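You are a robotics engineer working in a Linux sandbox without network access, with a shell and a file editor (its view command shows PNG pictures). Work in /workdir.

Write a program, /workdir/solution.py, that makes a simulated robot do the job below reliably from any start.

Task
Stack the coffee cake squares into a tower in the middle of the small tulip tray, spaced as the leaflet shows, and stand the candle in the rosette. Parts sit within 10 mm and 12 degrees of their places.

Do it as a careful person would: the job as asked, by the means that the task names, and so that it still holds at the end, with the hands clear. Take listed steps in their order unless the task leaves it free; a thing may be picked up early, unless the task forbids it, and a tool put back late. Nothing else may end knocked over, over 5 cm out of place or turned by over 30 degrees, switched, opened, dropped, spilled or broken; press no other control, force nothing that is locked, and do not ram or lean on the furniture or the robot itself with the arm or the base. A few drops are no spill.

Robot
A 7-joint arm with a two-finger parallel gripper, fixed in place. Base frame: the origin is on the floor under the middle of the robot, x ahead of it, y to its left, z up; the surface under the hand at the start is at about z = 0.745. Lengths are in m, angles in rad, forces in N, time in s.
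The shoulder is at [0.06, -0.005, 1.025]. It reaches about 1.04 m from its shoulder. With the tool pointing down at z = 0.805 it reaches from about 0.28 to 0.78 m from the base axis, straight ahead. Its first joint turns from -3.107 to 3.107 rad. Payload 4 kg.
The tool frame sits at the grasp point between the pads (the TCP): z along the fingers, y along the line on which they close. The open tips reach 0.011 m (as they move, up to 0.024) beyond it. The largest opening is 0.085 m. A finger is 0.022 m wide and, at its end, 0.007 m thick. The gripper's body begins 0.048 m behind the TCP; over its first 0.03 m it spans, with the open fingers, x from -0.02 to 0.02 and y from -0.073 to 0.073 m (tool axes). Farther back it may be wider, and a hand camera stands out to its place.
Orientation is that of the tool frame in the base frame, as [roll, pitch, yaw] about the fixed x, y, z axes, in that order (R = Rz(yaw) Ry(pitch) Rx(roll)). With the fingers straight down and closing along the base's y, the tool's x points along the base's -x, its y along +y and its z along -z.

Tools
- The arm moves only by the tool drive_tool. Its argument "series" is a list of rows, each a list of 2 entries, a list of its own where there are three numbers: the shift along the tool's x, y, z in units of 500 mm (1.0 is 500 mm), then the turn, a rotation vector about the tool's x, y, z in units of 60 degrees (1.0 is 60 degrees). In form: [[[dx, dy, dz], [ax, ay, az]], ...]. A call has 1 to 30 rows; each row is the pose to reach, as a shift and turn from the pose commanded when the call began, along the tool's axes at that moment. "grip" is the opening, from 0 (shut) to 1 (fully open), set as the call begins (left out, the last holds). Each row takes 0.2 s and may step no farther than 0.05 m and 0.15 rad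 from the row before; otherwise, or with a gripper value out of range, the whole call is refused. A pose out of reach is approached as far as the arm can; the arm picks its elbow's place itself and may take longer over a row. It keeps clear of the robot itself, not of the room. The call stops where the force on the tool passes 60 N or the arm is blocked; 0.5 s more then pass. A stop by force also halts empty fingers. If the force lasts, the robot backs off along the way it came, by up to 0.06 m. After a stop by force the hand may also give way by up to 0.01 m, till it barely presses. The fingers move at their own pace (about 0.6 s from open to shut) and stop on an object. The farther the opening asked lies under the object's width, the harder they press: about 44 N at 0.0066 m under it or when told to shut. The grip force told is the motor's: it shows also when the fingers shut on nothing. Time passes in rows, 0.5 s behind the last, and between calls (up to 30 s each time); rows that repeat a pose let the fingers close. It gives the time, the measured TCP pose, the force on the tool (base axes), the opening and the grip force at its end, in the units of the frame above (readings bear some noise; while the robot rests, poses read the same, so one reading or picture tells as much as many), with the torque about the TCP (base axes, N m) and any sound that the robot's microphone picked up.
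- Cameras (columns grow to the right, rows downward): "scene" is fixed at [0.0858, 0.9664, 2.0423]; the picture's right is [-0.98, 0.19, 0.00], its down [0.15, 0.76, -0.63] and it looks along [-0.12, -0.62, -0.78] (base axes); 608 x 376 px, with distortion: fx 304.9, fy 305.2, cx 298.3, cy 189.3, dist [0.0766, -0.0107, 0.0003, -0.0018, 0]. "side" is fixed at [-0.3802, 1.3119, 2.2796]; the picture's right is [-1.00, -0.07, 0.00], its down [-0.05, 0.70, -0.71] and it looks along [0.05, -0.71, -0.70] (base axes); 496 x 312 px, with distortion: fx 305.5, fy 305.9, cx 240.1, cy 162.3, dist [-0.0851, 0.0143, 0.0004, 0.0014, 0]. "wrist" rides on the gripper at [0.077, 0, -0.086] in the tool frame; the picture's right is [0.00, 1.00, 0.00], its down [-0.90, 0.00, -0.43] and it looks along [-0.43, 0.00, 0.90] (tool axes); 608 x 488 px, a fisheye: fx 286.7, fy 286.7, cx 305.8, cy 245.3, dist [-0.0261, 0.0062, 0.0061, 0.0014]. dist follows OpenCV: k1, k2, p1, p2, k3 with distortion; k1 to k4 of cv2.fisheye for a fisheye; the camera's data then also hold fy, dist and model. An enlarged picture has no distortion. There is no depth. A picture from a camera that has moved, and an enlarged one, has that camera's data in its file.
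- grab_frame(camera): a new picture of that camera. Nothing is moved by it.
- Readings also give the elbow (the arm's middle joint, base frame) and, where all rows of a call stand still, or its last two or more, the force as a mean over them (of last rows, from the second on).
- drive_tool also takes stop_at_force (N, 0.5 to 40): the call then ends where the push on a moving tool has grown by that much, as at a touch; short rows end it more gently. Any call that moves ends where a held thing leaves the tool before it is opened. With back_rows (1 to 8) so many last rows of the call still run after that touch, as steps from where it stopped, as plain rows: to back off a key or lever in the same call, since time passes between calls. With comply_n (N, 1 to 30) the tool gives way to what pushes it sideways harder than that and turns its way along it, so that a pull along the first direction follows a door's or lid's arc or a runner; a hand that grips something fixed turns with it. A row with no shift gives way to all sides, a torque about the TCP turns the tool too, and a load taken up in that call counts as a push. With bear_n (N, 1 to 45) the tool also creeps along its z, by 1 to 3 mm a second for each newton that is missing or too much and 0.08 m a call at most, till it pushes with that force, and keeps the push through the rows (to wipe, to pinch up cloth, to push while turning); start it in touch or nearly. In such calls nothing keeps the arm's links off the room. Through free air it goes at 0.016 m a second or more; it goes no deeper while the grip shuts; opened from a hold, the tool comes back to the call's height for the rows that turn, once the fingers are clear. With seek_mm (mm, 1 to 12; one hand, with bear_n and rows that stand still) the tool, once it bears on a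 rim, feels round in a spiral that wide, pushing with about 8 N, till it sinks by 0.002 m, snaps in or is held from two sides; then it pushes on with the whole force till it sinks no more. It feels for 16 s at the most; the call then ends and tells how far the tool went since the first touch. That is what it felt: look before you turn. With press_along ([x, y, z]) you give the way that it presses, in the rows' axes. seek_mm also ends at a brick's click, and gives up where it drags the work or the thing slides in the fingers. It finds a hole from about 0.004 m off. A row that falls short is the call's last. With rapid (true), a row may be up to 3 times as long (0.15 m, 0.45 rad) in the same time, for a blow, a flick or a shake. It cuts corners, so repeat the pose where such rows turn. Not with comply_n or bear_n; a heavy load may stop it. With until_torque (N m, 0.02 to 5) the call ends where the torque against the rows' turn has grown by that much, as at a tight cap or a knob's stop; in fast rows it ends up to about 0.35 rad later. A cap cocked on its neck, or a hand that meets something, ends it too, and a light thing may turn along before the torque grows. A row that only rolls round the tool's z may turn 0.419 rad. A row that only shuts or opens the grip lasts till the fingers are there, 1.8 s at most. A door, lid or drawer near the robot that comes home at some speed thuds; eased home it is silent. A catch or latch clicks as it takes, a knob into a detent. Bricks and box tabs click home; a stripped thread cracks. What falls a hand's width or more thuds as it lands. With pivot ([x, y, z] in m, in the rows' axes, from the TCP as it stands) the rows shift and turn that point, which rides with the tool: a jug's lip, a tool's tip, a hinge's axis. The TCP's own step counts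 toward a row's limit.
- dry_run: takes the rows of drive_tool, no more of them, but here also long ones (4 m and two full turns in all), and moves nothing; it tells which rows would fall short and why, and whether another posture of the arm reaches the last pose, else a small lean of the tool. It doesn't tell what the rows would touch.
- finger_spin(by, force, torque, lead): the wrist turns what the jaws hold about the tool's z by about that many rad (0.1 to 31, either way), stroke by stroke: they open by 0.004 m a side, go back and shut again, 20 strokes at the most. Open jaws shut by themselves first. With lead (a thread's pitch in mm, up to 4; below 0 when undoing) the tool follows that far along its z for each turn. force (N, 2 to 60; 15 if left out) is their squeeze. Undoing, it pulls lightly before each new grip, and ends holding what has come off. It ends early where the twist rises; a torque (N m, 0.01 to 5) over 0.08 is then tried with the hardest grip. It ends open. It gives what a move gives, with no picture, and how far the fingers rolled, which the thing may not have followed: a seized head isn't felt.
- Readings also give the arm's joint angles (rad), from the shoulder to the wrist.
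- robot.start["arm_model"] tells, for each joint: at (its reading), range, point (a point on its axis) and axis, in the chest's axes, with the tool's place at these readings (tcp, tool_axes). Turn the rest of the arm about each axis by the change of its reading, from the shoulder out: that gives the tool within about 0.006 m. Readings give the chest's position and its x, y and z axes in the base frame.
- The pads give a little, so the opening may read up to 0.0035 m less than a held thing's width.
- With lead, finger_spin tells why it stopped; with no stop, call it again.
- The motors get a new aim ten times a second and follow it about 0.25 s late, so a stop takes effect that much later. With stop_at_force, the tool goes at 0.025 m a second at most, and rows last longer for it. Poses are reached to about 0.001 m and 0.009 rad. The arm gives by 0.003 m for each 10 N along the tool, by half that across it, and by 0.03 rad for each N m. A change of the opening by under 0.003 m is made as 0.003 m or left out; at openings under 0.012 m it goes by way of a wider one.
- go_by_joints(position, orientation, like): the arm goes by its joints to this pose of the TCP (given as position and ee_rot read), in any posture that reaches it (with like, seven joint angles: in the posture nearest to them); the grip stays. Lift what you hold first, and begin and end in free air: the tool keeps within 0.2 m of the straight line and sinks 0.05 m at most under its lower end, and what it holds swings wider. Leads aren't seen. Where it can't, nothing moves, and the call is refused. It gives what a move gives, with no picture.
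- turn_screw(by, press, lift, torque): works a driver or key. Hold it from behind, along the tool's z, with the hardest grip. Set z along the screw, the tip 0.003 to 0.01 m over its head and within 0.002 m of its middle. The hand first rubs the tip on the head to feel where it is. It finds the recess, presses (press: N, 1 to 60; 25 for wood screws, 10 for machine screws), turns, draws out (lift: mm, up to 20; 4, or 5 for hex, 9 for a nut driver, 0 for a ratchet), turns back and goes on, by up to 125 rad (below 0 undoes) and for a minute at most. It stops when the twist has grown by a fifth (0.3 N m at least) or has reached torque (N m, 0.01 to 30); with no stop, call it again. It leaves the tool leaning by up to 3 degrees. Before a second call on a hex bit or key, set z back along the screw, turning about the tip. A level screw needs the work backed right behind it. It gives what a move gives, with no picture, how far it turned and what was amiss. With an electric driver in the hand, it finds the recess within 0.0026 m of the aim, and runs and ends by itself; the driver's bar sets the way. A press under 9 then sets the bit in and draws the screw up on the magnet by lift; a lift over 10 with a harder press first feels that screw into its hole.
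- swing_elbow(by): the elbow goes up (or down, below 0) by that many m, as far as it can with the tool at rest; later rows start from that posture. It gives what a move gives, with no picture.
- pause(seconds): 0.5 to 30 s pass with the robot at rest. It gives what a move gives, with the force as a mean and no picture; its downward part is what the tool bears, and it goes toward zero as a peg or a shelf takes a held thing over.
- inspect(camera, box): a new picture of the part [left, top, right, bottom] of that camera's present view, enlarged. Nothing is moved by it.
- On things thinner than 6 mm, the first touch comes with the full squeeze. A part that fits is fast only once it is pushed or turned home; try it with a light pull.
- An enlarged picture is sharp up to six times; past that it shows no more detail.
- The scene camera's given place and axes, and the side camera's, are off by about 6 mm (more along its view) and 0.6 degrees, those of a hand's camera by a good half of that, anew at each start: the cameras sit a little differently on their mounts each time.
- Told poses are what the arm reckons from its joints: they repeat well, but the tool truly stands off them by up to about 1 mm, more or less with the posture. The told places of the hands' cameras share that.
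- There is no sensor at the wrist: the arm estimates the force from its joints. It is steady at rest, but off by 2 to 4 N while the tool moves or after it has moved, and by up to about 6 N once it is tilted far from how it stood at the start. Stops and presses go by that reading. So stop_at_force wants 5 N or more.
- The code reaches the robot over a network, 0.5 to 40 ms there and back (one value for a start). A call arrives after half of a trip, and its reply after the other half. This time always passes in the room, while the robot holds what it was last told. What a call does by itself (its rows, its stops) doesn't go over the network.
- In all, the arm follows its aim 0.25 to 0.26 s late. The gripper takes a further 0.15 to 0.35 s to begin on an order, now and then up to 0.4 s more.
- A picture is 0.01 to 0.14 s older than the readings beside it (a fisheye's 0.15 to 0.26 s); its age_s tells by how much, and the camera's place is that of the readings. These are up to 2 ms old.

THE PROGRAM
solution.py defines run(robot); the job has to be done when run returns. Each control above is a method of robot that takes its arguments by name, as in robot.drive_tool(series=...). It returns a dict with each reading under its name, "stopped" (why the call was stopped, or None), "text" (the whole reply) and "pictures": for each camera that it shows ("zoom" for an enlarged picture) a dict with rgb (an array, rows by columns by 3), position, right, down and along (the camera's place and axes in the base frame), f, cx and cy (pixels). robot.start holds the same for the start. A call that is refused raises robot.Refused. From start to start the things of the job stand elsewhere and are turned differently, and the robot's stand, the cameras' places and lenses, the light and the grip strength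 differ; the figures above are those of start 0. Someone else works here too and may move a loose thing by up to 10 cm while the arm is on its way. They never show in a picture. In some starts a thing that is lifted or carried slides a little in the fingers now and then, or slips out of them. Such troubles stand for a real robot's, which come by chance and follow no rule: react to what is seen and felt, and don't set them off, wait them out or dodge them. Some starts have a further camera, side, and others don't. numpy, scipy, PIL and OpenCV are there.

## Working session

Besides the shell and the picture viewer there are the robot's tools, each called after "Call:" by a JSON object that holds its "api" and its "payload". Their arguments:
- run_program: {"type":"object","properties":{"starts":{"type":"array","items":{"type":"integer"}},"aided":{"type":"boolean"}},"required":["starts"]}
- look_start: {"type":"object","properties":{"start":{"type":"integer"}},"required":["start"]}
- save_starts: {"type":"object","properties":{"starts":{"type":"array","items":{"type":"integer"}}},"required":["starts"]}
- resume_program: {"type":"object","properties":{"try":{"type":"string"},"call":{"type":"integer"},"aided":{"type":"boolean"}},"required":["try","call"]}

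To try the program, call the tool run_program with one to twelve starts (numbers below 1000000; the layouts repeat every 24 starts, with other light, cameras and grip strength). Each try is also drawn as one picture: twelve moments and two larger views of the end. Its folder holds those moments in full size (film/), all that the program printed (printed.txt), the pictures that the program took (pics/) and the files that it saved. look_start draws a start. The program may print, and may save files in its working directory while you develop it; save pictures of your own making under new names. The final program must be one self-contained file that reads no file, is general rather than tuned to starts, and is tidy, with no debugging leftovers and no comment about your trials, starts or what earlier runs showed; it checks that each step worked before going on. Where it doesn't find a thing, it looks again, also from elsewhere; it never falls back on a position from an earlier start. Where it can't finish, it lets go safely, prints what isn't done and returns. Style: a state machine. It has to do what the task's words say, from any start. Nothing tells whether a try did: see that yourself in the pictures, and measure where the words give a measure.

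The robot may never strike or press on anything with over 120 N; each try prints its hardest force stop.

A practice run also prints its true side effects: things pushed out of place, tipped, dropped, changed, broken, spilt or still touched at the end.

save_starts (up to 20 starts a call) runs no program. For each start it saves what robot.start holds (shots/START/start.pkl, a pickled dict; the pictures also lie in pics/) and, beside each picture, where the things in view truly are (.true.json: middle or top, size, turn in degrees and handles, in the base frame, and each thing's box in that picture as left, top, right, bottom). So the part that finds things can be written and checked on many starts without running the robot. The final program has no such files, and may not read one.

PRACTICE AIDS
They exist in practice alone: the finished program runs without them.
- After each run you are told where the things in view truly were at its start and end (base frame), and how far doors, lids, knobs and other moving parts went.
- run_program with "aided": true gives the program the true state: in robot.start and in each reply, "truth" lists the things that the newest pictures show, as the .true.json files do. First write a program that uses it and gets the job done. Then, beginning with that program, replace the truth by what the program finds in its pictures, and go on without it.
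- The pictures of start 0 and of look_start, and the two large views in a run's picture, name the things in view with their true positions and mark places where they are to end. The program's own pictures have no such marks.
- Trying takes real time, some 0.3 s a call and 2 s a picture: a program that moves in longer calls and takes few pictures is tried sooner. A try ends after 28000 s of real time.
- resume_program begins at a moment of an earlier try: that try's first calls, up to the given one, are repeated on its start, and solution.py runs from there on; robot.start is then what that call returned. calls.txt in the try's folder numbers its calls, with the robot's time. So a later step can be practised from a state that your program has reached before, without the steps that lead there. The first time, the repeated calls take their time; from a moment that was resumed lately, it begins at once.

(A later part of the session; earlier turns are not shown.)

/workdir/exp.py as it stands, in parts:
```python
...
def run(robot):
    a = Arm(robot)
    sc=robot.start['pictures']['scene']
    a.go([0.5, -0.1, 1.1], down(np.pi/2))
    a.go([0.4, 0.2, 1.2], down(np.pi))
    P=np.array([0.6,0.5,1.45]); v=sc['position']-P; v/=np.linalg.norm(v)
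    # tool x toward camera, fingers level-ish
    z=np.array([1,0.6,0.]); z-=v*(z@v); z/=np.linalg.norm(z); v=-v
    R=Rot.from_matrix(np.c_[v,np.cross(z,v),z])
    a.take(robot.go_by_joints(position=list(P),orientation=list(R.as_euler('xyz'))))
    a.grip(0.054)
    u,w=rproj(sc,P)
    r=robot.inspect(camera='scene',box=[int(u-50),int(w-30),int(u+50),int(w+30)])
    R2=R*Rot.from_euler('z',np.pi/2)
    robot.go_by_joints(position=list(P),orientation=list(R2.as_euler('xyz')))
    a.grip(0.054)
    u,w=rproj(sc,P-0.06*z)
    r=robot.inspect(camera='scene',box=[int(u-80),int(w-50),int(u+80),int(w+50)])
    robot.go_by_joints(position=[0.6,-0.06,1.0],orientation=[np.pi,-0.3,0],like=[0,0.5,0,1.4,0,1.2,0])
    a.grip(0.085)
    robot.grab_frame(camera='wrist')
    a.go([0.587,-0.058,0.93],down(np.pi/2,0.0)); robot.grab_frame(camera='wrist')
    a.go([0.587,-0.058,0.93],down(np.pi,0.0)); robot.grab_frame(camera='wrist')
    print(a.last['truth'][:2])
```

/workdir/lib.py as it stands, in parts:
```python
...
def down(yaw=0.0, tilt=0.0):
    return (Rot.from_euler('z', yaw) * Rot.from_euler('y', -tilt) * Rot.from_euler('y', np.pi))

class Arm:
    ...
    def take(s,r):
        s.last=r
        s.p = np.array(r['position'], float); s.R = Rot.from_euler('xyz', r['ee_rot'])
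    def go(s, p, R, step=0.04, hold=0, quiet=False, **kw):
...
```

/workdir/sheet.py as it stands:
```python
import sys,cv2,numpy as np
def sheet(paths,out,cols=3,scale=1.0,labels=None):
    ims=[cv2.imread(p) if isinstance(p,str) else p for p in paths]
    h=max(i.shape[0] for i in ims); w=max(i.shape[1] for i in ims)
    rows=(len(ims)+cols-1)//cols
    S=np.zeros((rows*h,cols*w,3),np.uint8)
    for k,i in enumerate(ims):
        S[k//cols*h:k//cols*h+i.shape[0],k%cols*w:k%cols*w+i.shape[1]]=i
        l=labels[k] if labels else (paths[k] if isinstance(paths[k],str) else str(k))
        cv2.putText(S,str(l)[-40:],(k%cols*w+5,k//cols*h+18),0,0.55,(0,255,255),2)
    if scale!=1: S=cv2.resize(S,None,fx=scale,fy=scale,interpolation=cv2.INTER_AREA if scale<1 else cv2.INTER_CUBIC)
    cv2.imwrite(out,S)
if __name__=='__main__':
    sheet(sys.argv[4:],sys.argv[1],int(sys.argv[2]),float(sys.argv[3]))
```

Call:
{"api": "run_program", "payload": {"starts": [0], "aided": true}}

```text
start 0: the program crashed; ended at 6 s after 3 calls; force stops 0; side effects: none; picture: runs/008_start0/film.png
truly, at the start (base frame, m): small tulip tray middle [0.587, -0.058, 0.761], turned -89.0 degrees; chocolate-topped cake square middle [0.655, -0.284, 0.773], turned -88.0 degrees; white-iced cake square middle [0.495, -0.366, 0.773], turned -94.0 degrees; white-iced cake square middle [0.655, 0.164, 0.773], turned -91.0 degrees; white-iced cake square middle [0.495, -0.284, 0.773], turned -83.0 degrees; chocolate-topped cake square middle [0.575, -0.366, 0.773], turned -84.0 degrees; chocolate-topped cake square middle [0.735, -0.284, 0.773], turned -85.0 degrees; white-iced cake square middle [0.495, 0.164, 0.773], turned -92.0 degrees; chocolate-topped cake square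 middle [0.575, 0.246, 0.773], turned -90.0 degrees; chocolate-topped cake square middle [0.655, -0.366, 0.773], turned -88.0 degrees; coffee-iced cake square middle [0.575, 0.164, 0.773], turned -96.0 degrees; coffee-iced cake square middle [0.495, 0.246, 0.773], turned -89.0 degrees; coffee-iced cake square middle [0.735, 0.246, 0.773], turned -93.0 degrees; coffee-iced cake square middle [0.575, -0.284, 0.773], turned -85.0 degrees; rosette cake square middle [0.655, 0.246, 0.78], turned -96.0 degrees; birthday candle middle [0.735, -0.366, 0.798], turned -90.0 degrees
truly, at the end (base frame, m): small tulip tray middle [0.587, -0.058, 0.761], turned -89.0 degrees; chocolate-topped cake square middle [0.655, -0.284, 0.773], turned -88.0 degrees; white-iced cake square middle [0.495, -0.366, 0.773], turned -94.0 degrees; white-iced cake square middle [0.655, 0.164, 0.773], turned -91.0 degrees; white-iced cake square middle [0.495, -0.284, 0.773], turned -83.0 degrees; chocolate-topped cake square middle [0.575, -0.366, 0.773], turned -84.0 degrees; chocolate-topped cake square middle [0.735, -0.284, 0.773], turned -85.0 degrees; white-iced cake square middle [0.495, 0.164, 0.773], turned -92.0 degrees; chocolate-topped cake square middle [0.575, 0.246, 0.773], turned -90.0 degrees; chocolate-topped cake square middle [0.655, -0.366, 0.773], turned -88.0 degrees; coffee-iced cake square middle [0.575, 0.164, 0.773], turned -96.0 degrees; coffee-iced cake square middle [0.495, 0.246, 0.773], turned -89.0 degrees; coffee-iced cake square middle [0.735, 0.246, 0.773], turned -93.0 degrees; coffee-iced cake square middle [0.575, -0.284, 0.773], turned -85.0 degrees; rosette cake square middle [0.655, 0.246, 0.78], turned -96.0 degrees; birthday candle middle [0.735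, -0.366, 0.798], turned -90.0 degrees
go 3.1 [0.5003, -0.1002, 1.0999] err [ 0.3 -0.2 -0.1] 0.007 F [-1.4, 1.6, 1.1] w 0.0851 ff 0.1 q [-0.0, 0.34, 0.33, 1.29, -0.11, 1.54, -1.24] None []
go 6.3 [0.4013, 0.2011, 1.2006] err [1.3 1.1 0.6] 0.003 F [-1.5, 1.9, 1.4] w 0.0851 ff 0.1 q [0.44, 0.22, -0.12, 1.11, 0.03, 1.81, -0.56] None []
Traceback (most recent call last):
  File "solution.py", line 53, in run
    a.take(robot.go_by_joints(position=list(P),orientation=list(R.as_euler('xyz'))))
           ~~~~~~~~~~~~~~~~~~^^^^^^^^^^^^^^^^^^^^^^^^^^^^^^^^^^^^^^^^^^^^^^^^^^^^^^
Refused: it found no way there; nothing moved
```

```bash
cd /workdir; python3 - <<'E'
s=open('exp.py').read()
s=s.replace("P=np.array([0.6,0.5,1.45])","P=np.array([0.5,0.6,1.25])").replace("z=np.array([1,0.6,0.]); z-=v*(z@v); z/=np.linalg.norm(z); v=-v","z=np.array([0.6,0.8,-0.4]); z-=v*(z@v); z/=np.linalg.norm(z); v=-v")
s=s.replace("a.take(robot.go_by_joints(position=list(P),orientation=list(R.as_euler('xyz'))))","a.go(P,R)")
s=s.replace("robot.go_by_joints(position=list(P),orientation=list(R2.as_euler('xyz')))","a.go(P,R2)")
s=s.replace("    robot.go_by_joints(position=[0.6,-0.06,1.0],orientation=[np.pi,-0.3,0],like=[0,0.5,0,1.4,0,1.2,0])","    a.go([0.4, 0.2, 1.2], down(np.pi)); a.go([0.6,-0.06,1.0],down(np.pi,-0.3))")
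s=s.replace("Rot.from_euler('z',np.pi/2)","Rot.from_euler('z',-np.pi/2)")
open('exp.py','w').write(s)
E
cat lib.py exp.py > solution.py
```

```text
(no output)
```

Call:
{"api": "run_program", "payload": {"starts": [0], "aided": true}}

```text
start 0: the program ran to its end; ended at 32 s after 16 calls; force stops 0; side effects: none; picture: runs/009_start0/film.png
truly, at the start (base frame, m): small tulip tray middle [0.587, -0.058, 0.761], turned -89.0 degrees; chocolate-topped cake square middle [0.655, -0.284, 0.773], turned -88.0 degrees; white-iced cake square middle [0.495, -0.366, 0.773], turned -94.0 degrees; white-iced cake square middle [0.655, 0.164, 0.773], turned -91.0 degrees; white-iced cake square middle [0.495, -0.284, 0.773], turned -83.0 degrees; chocolate-topped cake square middle [0.575, -0.366, 0.773], turned -84.0 degrees; chocolate-topped cake square middle [0.735, -0.284, 0.773], turned -85.0 degrees; white-iced cake square middle [0.495, 0.164, 0.773], turned -92.0 degrees; chocolate-topped cake square middle [0.575, 0.246, 0.773], turned -90.0 degrees; chocolate-topped cake square middle [0.655, -0.366, 0.773], turned -88.0 degrees; coffee-iced cake square middle [0.575, 0.164, 0.773], turned -96.0 degrees; coffee-iced cake square middle [0.495, 0.246, 0.773], turned -89.0 degrees; coffee-iced cake square middle [0.735, 0.246, 0.773], turned -93.0 degrees; coffee-iced cake square middle [0.575, -0.284, 0.773], turned -85.0 degrees; rosette cake square middle [0.655, 0.246, 0.78], turned -96.0 degrees; birthday candle middle [0.735, -0.366, 0.798], turned -90.0 degrees
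truly, at the end (base frame, m): small tulip tray middle [0.587, -0.058, 0.761], turned -89.0 degrees; chocolate-topped cake square middle [0.655, -0.284, 0.773], turned -88.0 degrees; white-iced cake square middle [0.495, -0.366, 0.773], turned -94.0 degrees; white-iced cake square middle [0.655, 0.164, 0.773], turned -91.0 degrees; white-iced cake square middle [0.495, -0.284, 0.773], turned -83.0 degrees; chocolate-topped cake square middle [0.575, -0.366, 0.773], turned -84.0 degrees; chocolate-topped cake square middle [0.735, -0.284, 0.773], turned -85.0 degrees; white-iced cake square middle [0.495, 0.164, 0.773], turned -92.0 degrees; chocolate-topped cake square middle [0.575, 0.246, 0.773], turned -90.0 degrees; chocolate-topped cake square middle [0.655, -0.366, 0.773], turned -88.0 degrees; coffee-iced cake square middle [0.575, 0.164, 0.773], turned -96.0 degrees; coffee-iced cake square middle [0.495, 0.246, 0.773], turned -89.0 degrees; coffee-iced cake square middle [0.735, 0.246, 0.773], turned -93.0 degrees; coffee-iced cake square middle [0.575, -0.284, 0.773], turned -85.0 degrees; rosette cake square middle [0.655, 0.246, 0.78], turned -96.0 degrees; birthday candle middle [0.735, -0.366, 0.798], turned -90.0 degrees
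go 3.1 [0.5003, -0.1002, 1.0999] err [ 0.3 -0.2 -0.1] 0.007 F [-1.4, 1.6, 1.1] w 0.0851 ff 0.1 q [-0.0, 0.34, 0.33, 1.29, -0.11, 1.54, -1.24] None []
go 6.3 [0.4013, 0.2011, 1.2006] err [1.3 1.1 0.6] 0.003 F [-1.5, 1.9, 1.4] w 0.0851 ff 0.1 q [0.44, 0.22, -0.12, 1.11, 0.03, 1.81, -0.56] None []
go 10.9 [0.5016, 0.5991, 1.2488] err [ 1.6 -0.9 -1.2] 0.006 F [1.4, 2.6, 1.0] w 0.0851 ff 0.2 q [0.72, 0.38, -0.16, 1.58, -2.38, 0.28, -0.06] None []
grip 0.0540 12.0 [0.5013, 0.5994, 1.2496] err None None F [0.8, 3.1, 1.5] w 0.0545 ff 0.1 q [0.72, 0.38, -0.17, 1.58, -2.37, 0.28, -0.06] None ['mean force: [0.86, 3.05, 1.4]']
go 15.1 [0.4995, 0.6006, 1.2502] err [-0.5  0.6  0.2] 0.002 F [-0.2, 5.0, 1.4] w 0.0545 ff 0.0 q [1.06, 0.37, 0.32, 1.59, -2.18, 0.41, 1.17] None []
grip 0.0540 15.8 [0.4998, 0.6003, 1.2503] err None None F [-0.3, 4.8, 1.4] w 0.0545 ff 0.0 q [1.06, 0.37, 0.32, 1.59, -2.18, 0.41, 1.17] None ['mean force: [-0.18, 4.87, 1.38]']
go 20.5 [0.4013, 0.2, 1.199] err [ 1.3  0.  -1. ] 0.004 F [-0.3, 0.9, 0.6] w 0.0545 ff 0.0 q [1.0, 0.23, 0.67, 1.14, -0.15, 1.81, -0.38] None []
go 23.8 [0.6025, -0.0594, 1.002] err [2.5 0.6 2. ] 0.006 F [0.7, 1.7, 0.3] w 0.0545 ff 0.0 q [0.34, 0.44, 0.7, 1.57, -0.45, 0.96, 0.49] None []
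grip 0.0850 25.6 [0.6023, -0.0606, 1.001] err None None F [-0.1, 2.0, 0.0] w 0.0851 ff 0.0 q [0.34, 0.44, 0.7, 1.57, -0.45, 0.96, 0.49] None ['mean force: [0.18, 1.51, -0.06]']
go 28.7 [0.5867, -0.0574, 0.9307] err [-0.3  0.6  0.7] 0.004 F [-0.3, 1.7, 0.2] w 0.0851 ff 0.1 q [0.43, 0.79, 1.04, 1.4, -0.68, 1.34, -0.94] None []
go 31.9 [0.5865, -0.0582, 0.9294] err [-0.5 -0.2 -0.6] 0.003 F [-0.7, 1.7, -0.2] w 0.0851 ff 0.1 q [0.26, 0.68, 0.67, 1.4, -0.42, 1.22, 0.44] None []
[{'name': 'small tulip tray', 'centre': [0.587, -0.058, 0.761], 'size': [0.333, 0.224, 0.033], 'yaw': -89.0, 'tilt': 0, 'foot_top_z': [0.745, 0.778], 'handles': [[0.584, 0.103, 0.771], [0.589, -0.218, 0.771]]}, {'name': 'chocolate-topped cake square', 'centre': [0.655, -0.284, 0.773], 'size': [0.048, 0.048, 0.036], 'yaw': -88.0, 'tilt': 0, 'foot_top_z': [0.755, 0.791]}]
```

```bash
cd /workdir; cat runs/009_start0/pics/*zoom.json; python3 - <<'E'
import cv2,glob,numpy as np
from sheet import sheet
f=sorted(glob.glob('runs/009_start0/pics/*.png'))[3:]
a=[cv2.imread(x) for x in f]
for i in (0,1): a[i]=cv2.resize((255*(a[i]/255.)**0.5).astype(np.uint8),None,fx=1.5,fy=1.5,interpolation=cv2.INTER_CUBIC)
sheet(a[:2],'v/a.png',2,1,f[:2]); sheet(a[2:],'v/b.png',3,1,f[2:])
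E
```

```text
{"position": [0.0858, 0.9664, 2.0423], "right": [-0.9819, 0.1895, 0.0], "down": [0.1473, 0.7635, -0.6288], "along": [-0.1192, -0.6174, -0.7775], "f": 1939.2, "cx": 1464.9, "cy": -489.6, "age_s": 0.102}{"position": [0.0858, 0.9664, 2.0423], "right": [-0.9819, 0.1895, 0.0], "down": [0.1473, 0.7635, -0.6288], "along": [-0.1192, -0.6174, -0.7775], "f": 1168.2, "cx": 951.5, "cy": -137.6, "age_s": 0.12}
```

View /workdir/v/a.png

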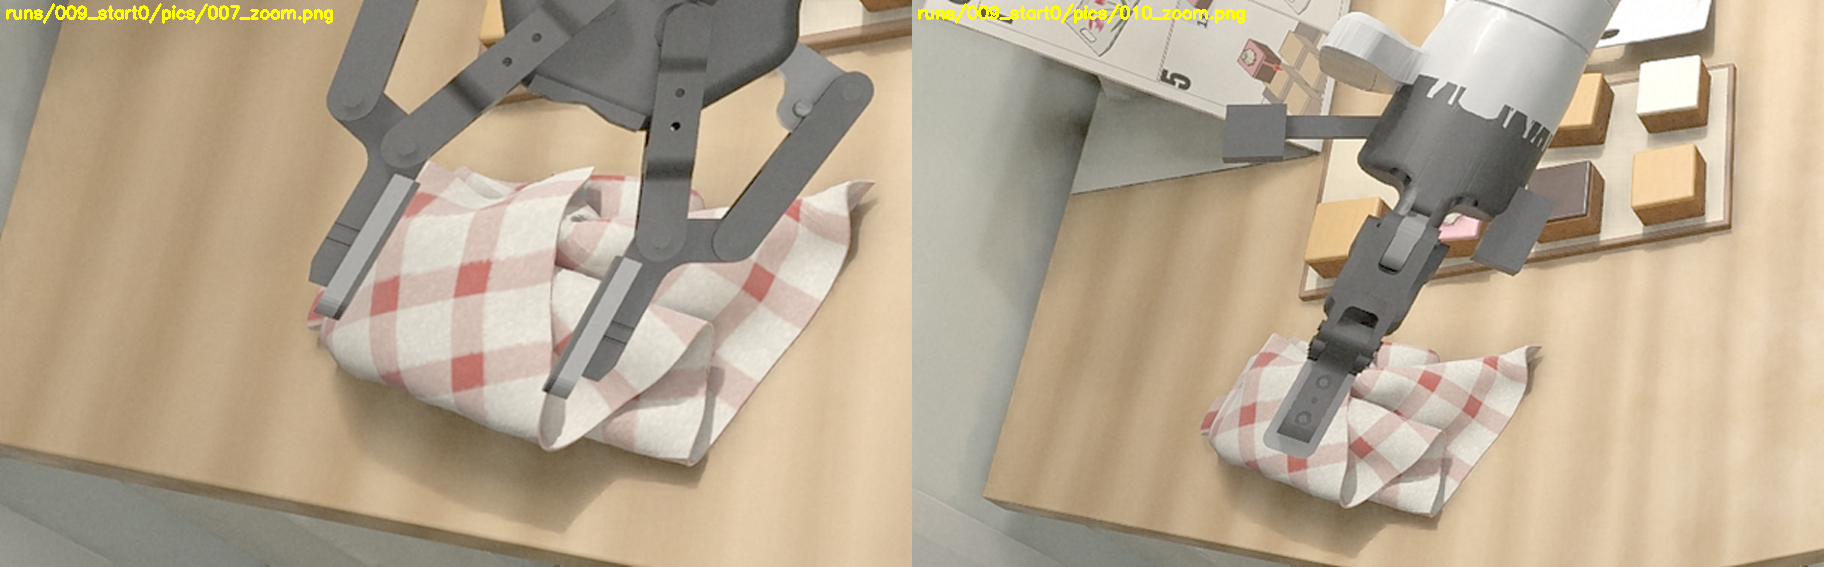

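View /workdir/v/b.png

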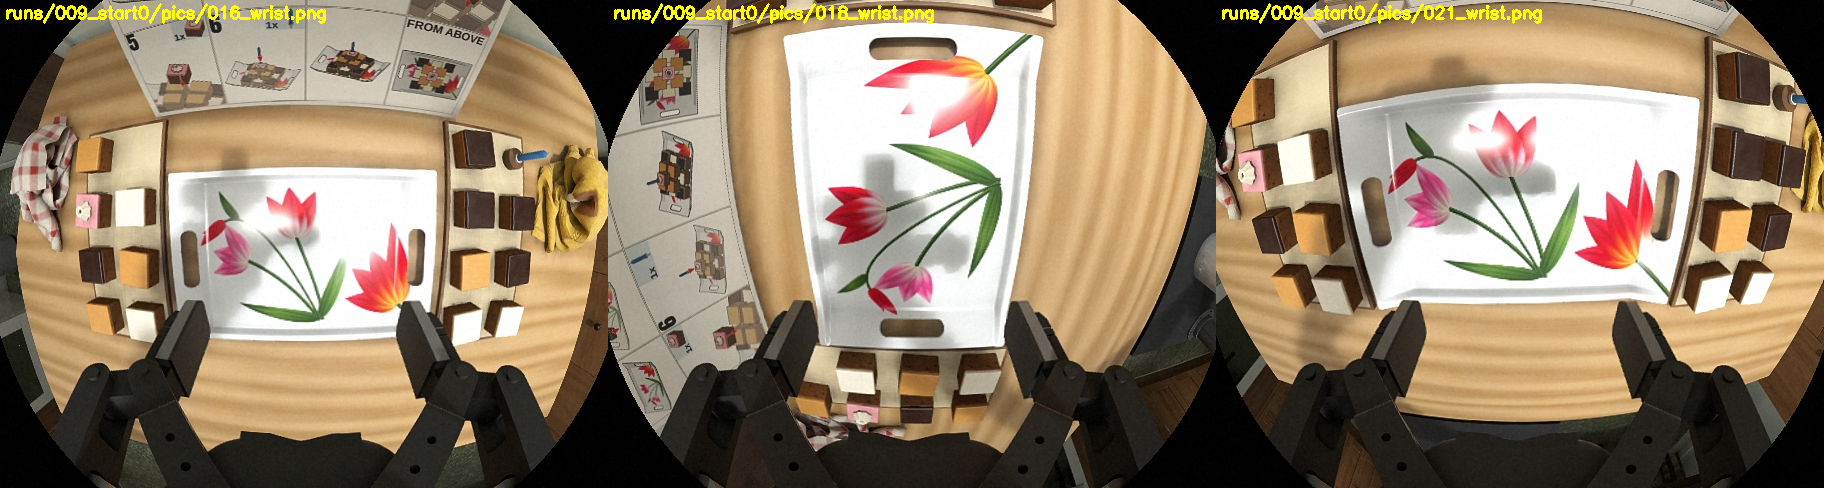

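```bash
cd /workdir; cat > aided.py <<'E'
import numpy as np, cv2, pickle
from scipy.spatial.transform import Rotation as Rot
def rot(yaw, lean): return Rot.from_euler('xyz',[np.pi,-lean,yaw])
def wrap(a,p=2*np.pi): return (a+p/2)%p-p/2
class Arm:
    def __init__(s, robot):
        s.r = robot; s.take(robot.start); s.n=0; s.log=[]
    def take(s,r):
        s.last=r
        s.p = np.array(r['position'], float); s.R = Rot.from_euler('xyz', r['ee_rot'])
        s.yaw=r['ee_rot'][2]; s.lean=-r['ee_rot'][1]
        extra=[l for l in r['text'].split('\n') if not l.startswith(('time','position','ee_rot','wrist_f','moment','width','finger_f','joint','elbow','chest','mean f'))]
        if extra or r['stopped']: print('   !!',r['time'],r['stopped'],extra,r['width'],r['finger_force'])
    def path(s, pts, step=0.035, **kw):
        poses=[]; a=np.r_[s.p,s.yaw,s.lean]
        for b in pts:
            b=np.array(b,float)
            n=max(1,int(np.ceil(max(np.linalg.norm((b-a)[:3])/step,np.linalg.norm((b-a)[3:])/0.13))))
            poses+=[a+(b-a)*k/n for k in range(1,n+1)]; a=b
        while poses:
            part,poses=poses[:30],poses[30:]
            rows=[[list(s.R.inv().apply(q[:3]-s.p)/0.5),list((s.R.inv()*rot(q[3],q[4])).as_rotvec()/(np.pi/3))] for q in part]
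            s.take(s.r.drive_tool(series=rows,**kw))
            if s.last['stopped']: return False
        return True
    def grip(s,w):
        s.take(s.r.drive_tool(series=[[[0,0,0],[0,0,0]]],grip=min(1,w/0.085))); return s.last
    def look(s,tag):
        r=s.r.grab_frame(camera='wrist'); pic=r['pictures']['wrist']
        s.log.append(dict(tag=tag,pic={k:v for k,v in pic.items() if k!='rgb'},truth=r['truth'],last={k:v for k,v in s.last.items() if k not in('pictures','truth')}))
        pickle.dump(s.log,open('log.pkl','wb'))
        return r['truth']
def reach(p,yaw,lean):
    w=np.array(p)-0.3095*rot(yaw,lean).apply([0,0,1]); return np.linalg.norm(w-[0.06,0,1.025])
def sq_dist(P,t):
    c,s=np.cos(np.radians(t['yaw'])),np.sin(np.radians(t['yaw'])); d=P-np.array(t['centre'][:2])
    q=np.abs(np.c_[d@[c,s],d@[-s,c]])-t['size'][0]/2
    return np.linalg.norm(np.maximum(q,0),axis=1).min()
def clearance(c,yaw,others,half=0.03):
    u=np.array([np.cos(yaw),np.sin(yaw)]); v=np.array([-u[1],u[0]])
    P=np.array([c[:2]+a*u+b*v for a in(-0.013,0,0.013) for b in(-half-0.012,-half,half,half+0.012)])
    return min([sq_dist(P,t) for t in others]+[0.015])
def short(t): return t['name'][:5],t['centre'],t['yaw'],t['tilt']
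DEPTH=0.017
def run(robot):
    a=Arm(robot)
    a.take(robot.go_by_joints(position=[0.58,0,1.06],orientation=[np.pi,-0.3,0],like=[0,0.4,0,1.4,0,1.1,0]))
    T=a.look('survey')
    for y in (0.3,-0.3):
        a.path([[0.55,y,1.02,0,0.3]]); a.look('survey')
    a.path([[0.58,0,1.06,0,0.3]])
    slots=[('choco',0,0,0)]+[('choco',i,j,0) for i in(1,-1) for j in(1,-1)]+[('white',i,j,0) for i,j in((1,0),(-1,0),(0,1),(0,-1))]+[('coffe',i/2,j/2,1) for i in(1,-1) for j in(1,-1)]+[('roset',0,0,2)]
    def world():
        return robot.grab_frame(camera='scene')['truth']
    T=world(); prev=T
    def changes(T,tag):
        nonlocal prev
        for t in T:
            if not any(o['name']==t['name'] and np.allclose(o['centre'],t['centre'],atol=0.0011) for o in prev): print('     moved',tag,short(t))
        prev=T
    for kind,i,j,level in slots:
      for attempt in range(3):
        tray=[t for t in T if 'tray' in t['name']][0]
        ty=wrap(np.radians(tray['yaw']),np.pi/2); tc=np.array(tray['centre'][:2]); M=np.array([[np.cos(ty),-np.sin(ty)],[np.sin(ty),np.cos(ty)]])
        things=[t for t in T if 'square' in t['name'] or 'birthday' in t['name']]
        best=None
        for t in things:
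            if not t['name'].startswith(kind) or np.abs(M.T@(t['centre'][:2]-tc)).max()<0.1: continue
            c=np.array(t['centre']); az=np.arctan2(c[1],c[0]-0.06)
            for k in(-1,0,1):
                yaw=wrap(np.radians(t['yaw']),np.pi/2)+k*np.pi/2
                for lean in(0,.1,-.1,.2,-.2,.3,-.3,.4,-.4,.5,-.5):
                    if reach([c[0],c[1],0.87],yaw,lean)<0.715:
                        sc=clearance(c,yaw,[o for o in things if o is not t])-abs(lean)*0.01-abs(yaw)*0.001
                        if best is None or sc>best[0]: best=sc,t,yaw,lean
                        break
        sc,t,yaw,lean=best
        print(kind,i,j,'pick',short(t),round(yaw,2),lean,round(sc,4))
        def tcp(c,top,yaw,lean): return np.array([c[0],c[1],top-DEPTH+0.006])-rot(yaw,lean).apply([0,0,0.0165])
        top=t['foot_top_z'][0]+0.036
        g=tcp(t['centre'],top,yaw,lean)
        hi=max(0.885,a.p[2] if a.p[2]<0.95 else 0)
        a.path([[*a.p[:2],max(hi,a.p[2]),a.yaw,a.lean],[*g[:2],hi,yaw,lean],[*g[:2],g[2]+0.06,yaw,lean]],grip=0.06/0.085)
        V=a.look('hover')
        if not any(o['name']==t['name'] and np.allclose(o['centre'],t['centre'],atol=0.0021) for o in V):
            T=world(); changes(T,'hover'); continue
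        a.path([[*g,yaw,lean]],step=0.02)
        a.look('at')
        r=a.grip(0.044); print('   grip',r['time'],r['width'],r['finger_force'])
        hi=0.885+0.02*(level==2)
        a.path([[*g[:2],g[2]+0.01,yaw,lean],[*g[:2],hi,yaw,lean]],step=0.025)
        def held(V,tag):
            o=min([o for o in V if o['name']==t['name']],key=lambda o:np.linalg.norm(o['centre']-a.p))
            print('  ',tag,a.last['time'],a.last['width'],a.last['finger_force'],np.round(a.R.inv().apply(o['centre']-a.p)*1e3,1),o['tilt'],round(np.degrees(wrap(np.radians(o['yaw'])-a.yaw,np.pi/2))))
            return o
        o=held(a.look('lifted'),'lifted')
        if np.linalg.norm(o['centre']-a.p)>0.04: T=world(); changes(T,'lost'); continue
        c=tc+M@[i*0.064,j*0.064]
        py=ty
        if kind=='white' and i: py=ty+(np.pi/2 if ty<0.3 else -np.pi/2)
        p=tcp(c,0.749+0.036*(level+1)+0.001,py,lean)
        ok=a.path([[*p[:2],max(hi,p[2]+0.045),py,lean]])
        V=a.look('above'); o=held(V,'above')
        if np.linalg.norm(o['centre']-a.p)>0.04: T=world(); changes(T,'lost'); continue
        a.path([[*p[:2],p[2]+0.01,py,lean],[*p,py,lean]],step=0.015)
        held(a.look('down'),'down')
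        r=a.grip(0.052)
        a.path([[*p[:2],p[2]+0.07,py,lean]],step=0.02)
        a.look('placed')
        print('   want',np.round(c,4),round(np.degrees(ty)),r['width'])
        T=world(); changes(T,'placed')
        break
    V=T
    a.path([[*a.p[:2],0.98,a.yaw,a.lean],[0.65,tc[1]-0.3,0.98,0,0.3]],grip=0.4)
    V=a.look('candle'); cd=np.array([t for t in V if 'birthday' in t['name']][0]['centre'])
    yaw=np.arctan2(cd[1],cd[0]); lean=0.35
    g=np.array([cd[0],cd[1],0.812])-rot(yaw,lean).apply([0,0,0.012])
    a.path([[*g[:2],0.89,yaw,lean]]); a.look('chover')
    a.path([[*g,yaw,lean]],step=0.02); a.look('cat')
    r=a.grip(0.008); print('grip',r['width'],r['finger_force'],r['wrist_force'])
    a.path([[*g[:2],g[2]+0.005,yaw,lean]],step=0.002); print(a.last['wrist_force'])
    a.path([[*g[:2],g[2]+0.03,yaw,lean]],step=0.01); print(a.last['wrist_force'])
    a.path([[*g[:2],0.97,yaw,lean]]); V=a.look('clifted')
    robot.inspect(camera='wrist',box=[230,200,380,400])
    ro=np.array([t for t in T if 'rosette' in t['name']][0]['centre'])
    p=g+[ro[0]-cd[0],ro[1]-cd[1],ro[2]+0.025-0.773]
    a.path([[*p[:2],0.97,yaw,lean],[*p[:2],p[2]+0.02,yaw,lean]]); V=a.look('cabove'); print([short(t) for t in V if t['name'][:4] in('birt','rose')])
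    robot.inspect(camera='wrist',box=[230,180,380,380])
    for dz in (0.012,0.006,0.002,0):
        a.path([[*p[:2],p[2]+dz,yaw,lean]],step=0.004); print(dz,a.last['wrist_force'],a.p-p)
    a.look('cdown')
    a.grip(0.03); a.path([[*p[:2],p[2]+0.07,yaw,lean]],step=0.02); a.look('end')
    robot.inspect(camera='wrist',box=[230,150,380,350])
    changes(world(),'end')
E
cp aided.py solution.py
```

```text
(no output)
```

Call:
{"api": "run_program", "payload": {"starts": [0], "aided": true}}

```text
start 0: the program ran to its end; ended at 240 s after 243 calls; force stops 0; side effects: none; picture: runs/010_start0/film.png
truly, at the start (base frame, m): small tulip tray middle [0.587, -0.058, 0.761], turned -89.0 degrees; chocolate-topped cake square middle [0.655, -0.284, 0.773], turned -88.0 degrees; white-iced cake square middle [0.495, -0.366, 0.773], turned -94.0 degrees; white-iced cake square middle [0.655, 0.164, 0.773], turned -91.0 degrees; white-iced cake square middle [0.495, -0.284, 0.773], turned -83.0 degrees; chocolate-topped cake square middle [0.575, -0.366, 0.773], turned -84.0 degrees; chocolate-topped cake square middle [0.735, -0.284, 0.773], turned -85.0 degrees; white-iced cake square middle [0.495, 0.164, 0.773], turned -92.0 degrees; chocolate-topped cake square middle [0.575, 0.246, 0.773], turned -90.0 degrees; chocolate-topped cake square middle [0.655, -0.366, 0.773], turned -88.0 degrees; coffee-iced cake square middle [0.575, 0.164, 0.773], turned -96.0 degrees; coffee-iced cake square middle [0.495, 0.246, 0.773], turned -89.0 degrees; coffee-iced cake square middle [0.735, 0.246, 0.773], turned -93.0 degrees; coffee-iced cake square middle [0.575, -0.284, 0.773], turned -85.0 degrees; rosette cake square middle [0.655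, 0.246, 0.78], turned -96.0 degrees; birthday candle middle [0.735, -0.366, 0.798], turned -90.0 degrees
truly, at the end (base frame, m): small tulip tray middle [0.587, -0.058, 0.761], turned -89.0 degrees; chocolate-topped cake square middle [0.587, -0.058, 0.767], turned -89.0 degrees; white-iced cake square middle [0.589, -0.122, 0.767], turned -89.0 degrees; white-iced cake square middle [0.523, -0.058, 0.767], turned 1.0 degrees; white-iced cake square middle [0.587, 0.006, 0.767], turned -89.0 degrees; chocolate-topped cake square middle [0.65, 0.007, 0.767], turned -89.0 degrees; chocolate-topped cake square middle [0.525, -0.124, 0.767], turned -89.0 degrees; white-iced cake square middle [0.652, -0.058, 0.767], turned 1.0 degrees; chocolate-topped cake square middle [0.651, -0.122, 0.767], turned -89.0 degrees; chocolate-topped cake square middle [0.522, 0.005, 0.767], turned -89.0 degrees; coffee-iced cake square middle [0.555, -0.026, 0.803], turned -89.0 degrees; coffee-iced cake square middle [0.618, -0.026, 0.803], turned -89.0 degrees; coffee-iced cake square middle [0.555, -0.091, 0.803], turned -89.0 degrees; coffee-iced cake square middle [0.621, -0.09, 0.803], turned -89.0 degrees; rosette cake square middle [0.587, -0.059, 0.846], turned -89.0 degrees; birthday candle middle [0.587, -0.056, 0.896], turned -90.0 degrees
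4 [ 0.3 -0.1 24.2] 0 0
   down 146.5 0.0444 1.6 [ 0.5  0.3 25.1] 0 0
   want [ 0.5881 -0.122 ] 1 0.052
     moved placed ('white', [0.589, -0.122, 0.767], -89.0, 0)
     moved placed ('birth', [0.735, -0.366, 0.798], -90.0, 0)
coffe 0.5 0.5 pick ('coffe', [0.495, 0.246, 0.773], -89.0, 0) 0.02 0 0.015
   grip 154.6 0.0449 1.6
   lifted 156.3 0.0449 1.5 [-0.3  0.2 24.1] 1 0
   above 158.6 0.0449 1.7 [-0.7 -0.1 24.4] 0 0
   down 160.1 0.0449 1.9 [-0.7  0.7 24.3] 0 0
   want [ 0.6184 -0.0254] 1 0.0529
     moved placed ('coffe', [0.618, -0.026, 0.803], -89.0, 0)
coffe 0.5 -0.5 pick ('coffe', [0.575, -0.284, 0.773], -85.0, 0) 0.09 0 0.0149
   grip 168.9 0.0439 2.7
   lifted 170.4 0.0439 2.1 [ 0.7 -0.1 24. ] 0 0
   above 172.1 0.0439 2.8 [-0.1  0.1 23.8] 0 0
   down 174.4 0.0439 2.4 [ 0.7  0.5 23.7] 0 0
   want [ 0.6196 -0.0894] 1 0.0515
     moved placed ('coffe', [0.621, -0.09, 0.803], -89.0, 0)
coffe -0.5 0.5 pick ('coffe', [0.575, 0.164, 0.773], -96.0, 0) -0.1 0 0.0149
   grip 183.9 0.0444 1.6
   lifted 185.4 0.0444 2.0 [ 0.7  0.8 24.5] 1 0
   above 187.2 0.0444 2.4 [ 0.4  0.6 24.9] 0 0
   down 188.7 0.0444 2.0 [ 0.4  0.5 24.9] 0 0
   want [ 0.5544 -0.0266] 1 0.0524
     moved placed ('coffe', [0.555, -0.026, 0.803], -89.0, 0)
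     moved placed ('long ', [0.615, 0.205, 0.75], -90.0, 0)
coffe -0.5 -0.5 pick ('coffe', [0.735, 0.246, 0.773], -93.0, 0) -0.05 0.1 0.0139
   grip 196.5 0.0428 3.0
   lifted 198.0 0.0428 3.4 [-1.4 -0.2 23.8] 0 0
   above 200.8 0.0428 3.5 [-1.1  0.6 23.7] 0 0
   down 202.3 0.0428 3.2 [-1.6  0.  23.8] 0 0
   want [ 0.5556 -0.0906] 1 0.0515
     moved placed ('coffe', [0.555, -0.091, 0.803], -89.0, 0)
     moved placed ('birth', [0.735, -0.366, 0.798], -90.0, 0)
roset 0 0 pick ('roset', [0.655, 0.246, 0.78], -96.0, 0) -0.1 0 0.0149
   grip 210.7 0.0444 2.2
   lifted 212.2 0.0444 1.4 [ 0.4  0.3 17.5] 0 0
   above 215.3 0.0444 1.7 [-0.5  0.8 17.6] 0 0
   down 217.4 0.0444 1.6 [-0.1  0.1 17.5] 0 0
   want [ 0.587 -0.058] 1 0.052
     moved placed ('roset', [0.587, -0.059, 0.846], -89.0, 0)
grip 0.0099 25.3 [-0.8, 2.6, -0.8]
[-0.6, 1.7, -2.0]
[-0.8, 2.2, -0.5]
[('roset', [0.587, -0.059, 0.846], -89.0, 0), ('birth', [0.586, -0.059, 0.915], -90.0, 0)]
0.012 [-0.1, 2.2, -1.3] [ 0.00058337 -0.00093417  0.01172753]
0.006 [0.8, 1.8, 0.5] [0.00058337 0.00016583 0.00632753]
0.002 [0.0, 1.2, -1.1] [-0.00021663  0.00046583  0.00182753]
0 [-0.8, 2.9, 3.1] [-0.00041663 -0.00013417  0.00032753]
     moved end ('birth', [0.587, -0.056, 0.896], -90.0, 6)
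```

```bash
cd /workdir; head -c 2500 runs/010_start0/printed.txt; ls runs/010_start0; python3 sheet.py v/a.png 3 1 $(ls runs/010_start0/pics/*.png | grep -v scene| tail -n 10 | grep -v xx | tail -n 9)
```

```text
choco 0 0 pick ('choco', [0.655, -0.284, 0.773], -88.0, 0) 0.03 0 0.015
   !! 22.9 stopped in row 1: the held thing left the tool; the commanded pose is now the measured one ['stopped in row 1: the held thing left the tool; the commanded pose is now the measured one'] 0.0453 1.1
   grip 22.9 0.0453 1.1
   lifted 24.4 0.0449 1.0 [ 1.3  0.1 23.5] 0 0
   above 26.5 0.0449 0.9 [ 0.8  0.1 23.9] 0 0
   down 28.4 0.0449 0.8 [ 1.2  0.2 23.2] 0 0
   want [ 0.587 -0.058] 1 0.0515
     moved placed ('choco', [0.588, -0.058, 0.767], -89.0, 0)
     moved placed ('cake ', [0.88, -0.06, 0.878], -90.0, 0)
choco 1 1 pick ('choco', [0.575, -0.366, 0.773], -84.0, 0) 0.1 0 0.0149
   grip 36.2 0.0444 1.9
   lifted 37.7 0.0444 2.0 [ 0.   0.1 23.2] 0 0
   above 40.5 0.0444 1.9 [ 0.   0.2 22.8] 0 0
   down 42.4 0.0444 2.1 [-0.1  0.4 23.2] 0 0
   want [0.6499 0.0071] 1 0.0524
     moved placed ('choco', [0.65, 0.007, 0.767], -89.0, 0)
     moved placed ('birth', [0.735, -0.366, 0.798], -90.0, 0)
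choco 1 -1 pick ('choco', [0.575, 0.246, 0.773], -90.0, 0) 0.0 0 0.0144
   grip 50.0 0.0449 1.5
   lifted 51.5 0.0449 2.1 [-0.7  0.4 24.4] 0 0
   above 55.0 0.0449 1.0 [-0.9  0.2 24.2] 0 0
   down 57.6 0.0449 1.6 [-0.3 -0.3 23.1] 0 0
   want [ 0.6521 -0.1209] 1 0.0529
     moved placed ('choco', [0.651, -0.122, 0.767], -89.0, 0)
choco -1 1 pick ('choco', [0.655, -0.366, 0.773], -88.0, 0) 0.03 0.1 0.014
   grip 65.6 0.0444 2.8
   lifted 67.8 0.0439 2.0 [-0.2  0.1 24. ] 0 0
   above 70.9 0.0439 1.8 [-0.9  0.5 23.9] 0 0
   down 72.8 0.0439 2.6 [-0.3 -0.3 24.3] 0 0
   want [0.5219 0.0049] 1 0.052
     moved placed ('choco', [0.522, 0.005, 0.767], -89.0, 0)
choco -1 -1 pick ('choco', [0.735, -0.284, 0.773], -85.0, 0) 0.09 0.2 0.0129
   grip 81.8 0.0444 2.8
   lifted 83.4 0.0444 1.9 [-0.5 -0.1 21.8] 1 0
   above 85.8 0.0444 1.7 [ 0.1  0.3 21.6] 0 0
   down 87.8 0.0444 1.9 [-0.1  0.6 21.4] 0 0
   want [ 0.5241 -0.1231] 1 0.0524
     moved placed ('choco', [0.525, -0.124, 0.767], -89.0, 0)
white 1 0 pick ('white', [0.495, 0.164, 0.773], -92.0, 0) -0.03 0 0.015
   grip 96.2 0.0437 3.1
   lifted 97.7 0.0437 2.4 [-0.2  0.6 24.7] 0 0
   above 100.8 0.0437 2.8 [-1.  -0.1 24.4] 0 0
   down 102.8 0.0437 2.4 [-0.7  0.  25.1] 0 0
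   want [ 0.651  -0.0569] 1 0.0524
     moved placed ('white', [0.652, -0.058, 0.767], 1.0, 0)
white -1 0 pick ('white', [0.655, 0.164, 0.773], -91.0, 0) -0.02 0 0.0146
   grip 111.5 0.0428 4.9
   lifted 113.0 0.0428 3.1 [ 0.3  0.2 24.2] 1 0
   above 116.2 0.0428 3.4 [ 0.2  0.  24calls.txt
film
film.png
log.pkl
pics
printed.txt
solution.py
```

View /workdir/v/a.png

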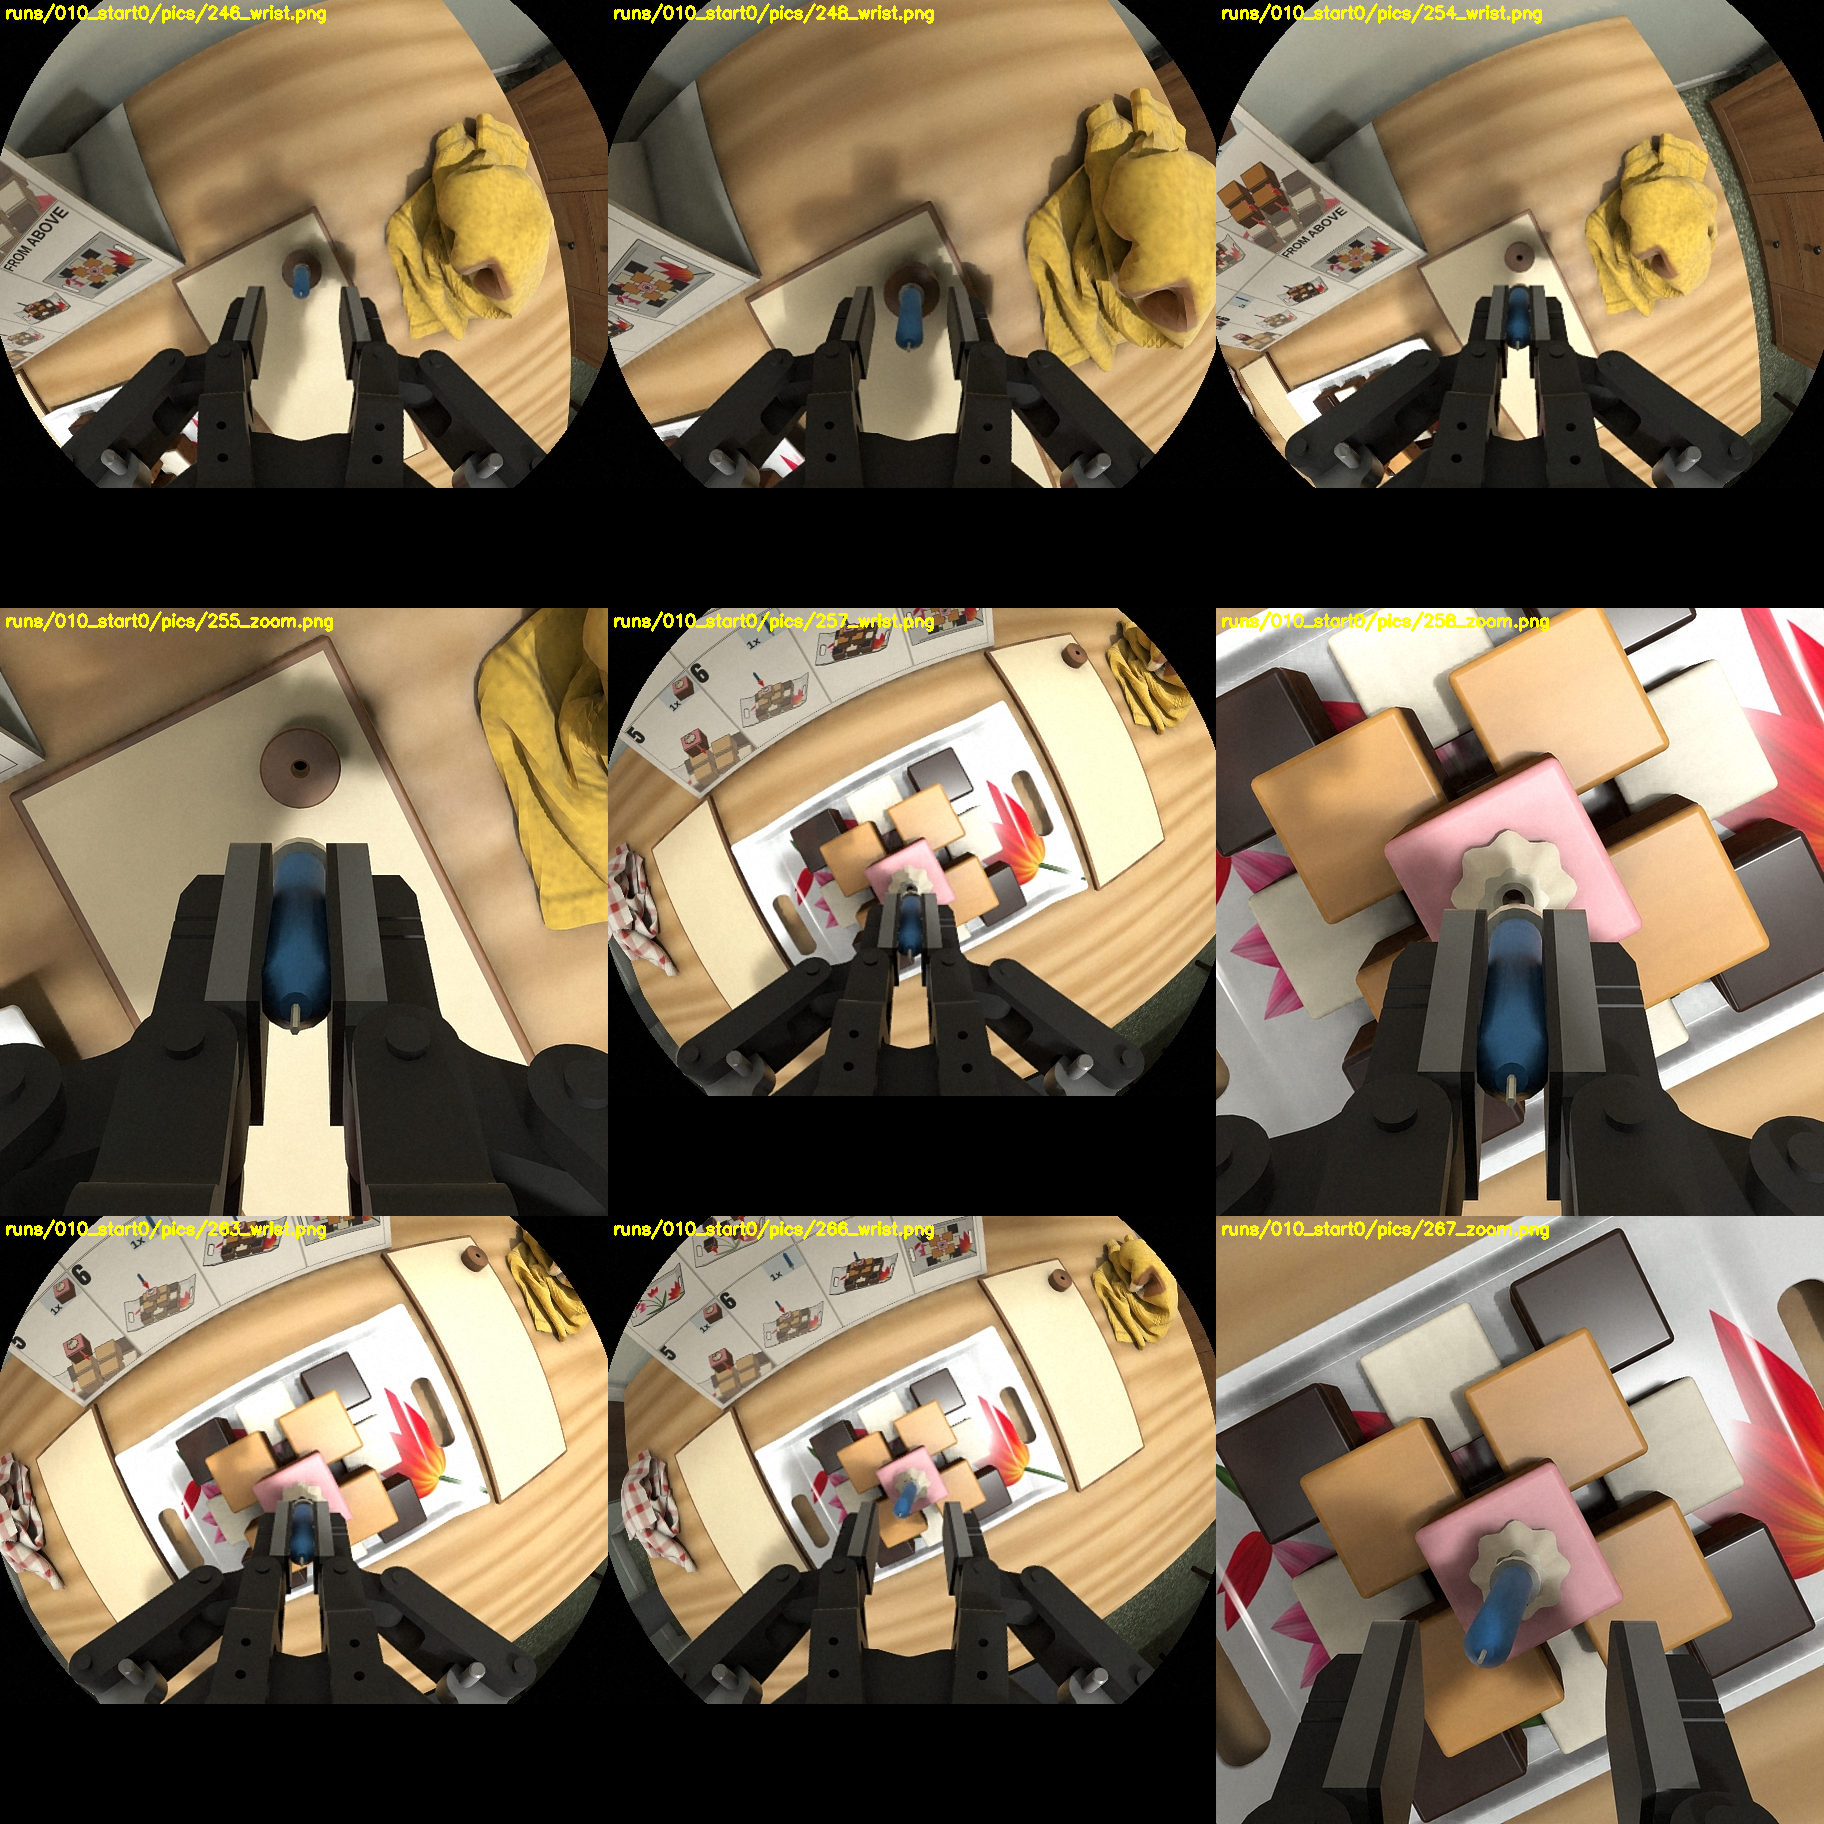

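```bash
cd /workdir; python3 - <<'E'
s=open('aided.py').read()
s=s.replace("DEPTH=0.017","DEPTH=0.020\nimport builtins\n_f=open('out.txt','w')\ndef print(*a): builtins.print(*a,file=_f,flush=True)")
s=s.replace("""        for t in T:
            if not any(o['name']==t['name'] and np.allclose(o['centre'],t['centre'],atol=0.0011) for o in prev): print('     moved',tag,short(t))
        prev=T""","""        for t in T:
            if not any(o['name']==t['name'] and np.allclose(o['centre'],t['centre'],atol=0.0011) for o in prev) and any(o['name']==t['name'] for o in prev): print('     moved',tag,short(t))
        prev=T""")
s=s.replace("ok=a.path([[*p[:2],max(hi,p[2]+0.045),py,lean]])","ok=a.path([[*p[:2],max(hi,p[2]+0.045),py,lean]]) or (a.last['finger_force']>0.6 and a.path([[*p[:2],max(hi,p[2]+0.045),py,lean]]))")
s=s.replace("        sc,t,yaw,lean=best\n","        if best is None: print('none');break\n        sc,t,yaw,lean=best\n")
s=s.replace("    T=a.look('survey')\n","    print('start',[short(t) for t in robot.start['truth']])\n    T=a.look('survey')\n")
s=s.replace("T=world(); prev=T","T=world(); prev=robot.start['truth']")
s=s.replace("    for kind,i,j,level in slots:","    changes(T,'survey')\n    for kind,i,j,level in slots:")
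open('aided.py','w').write(s)
E
cp aided.py solution.py
```

```text
(no output)
```

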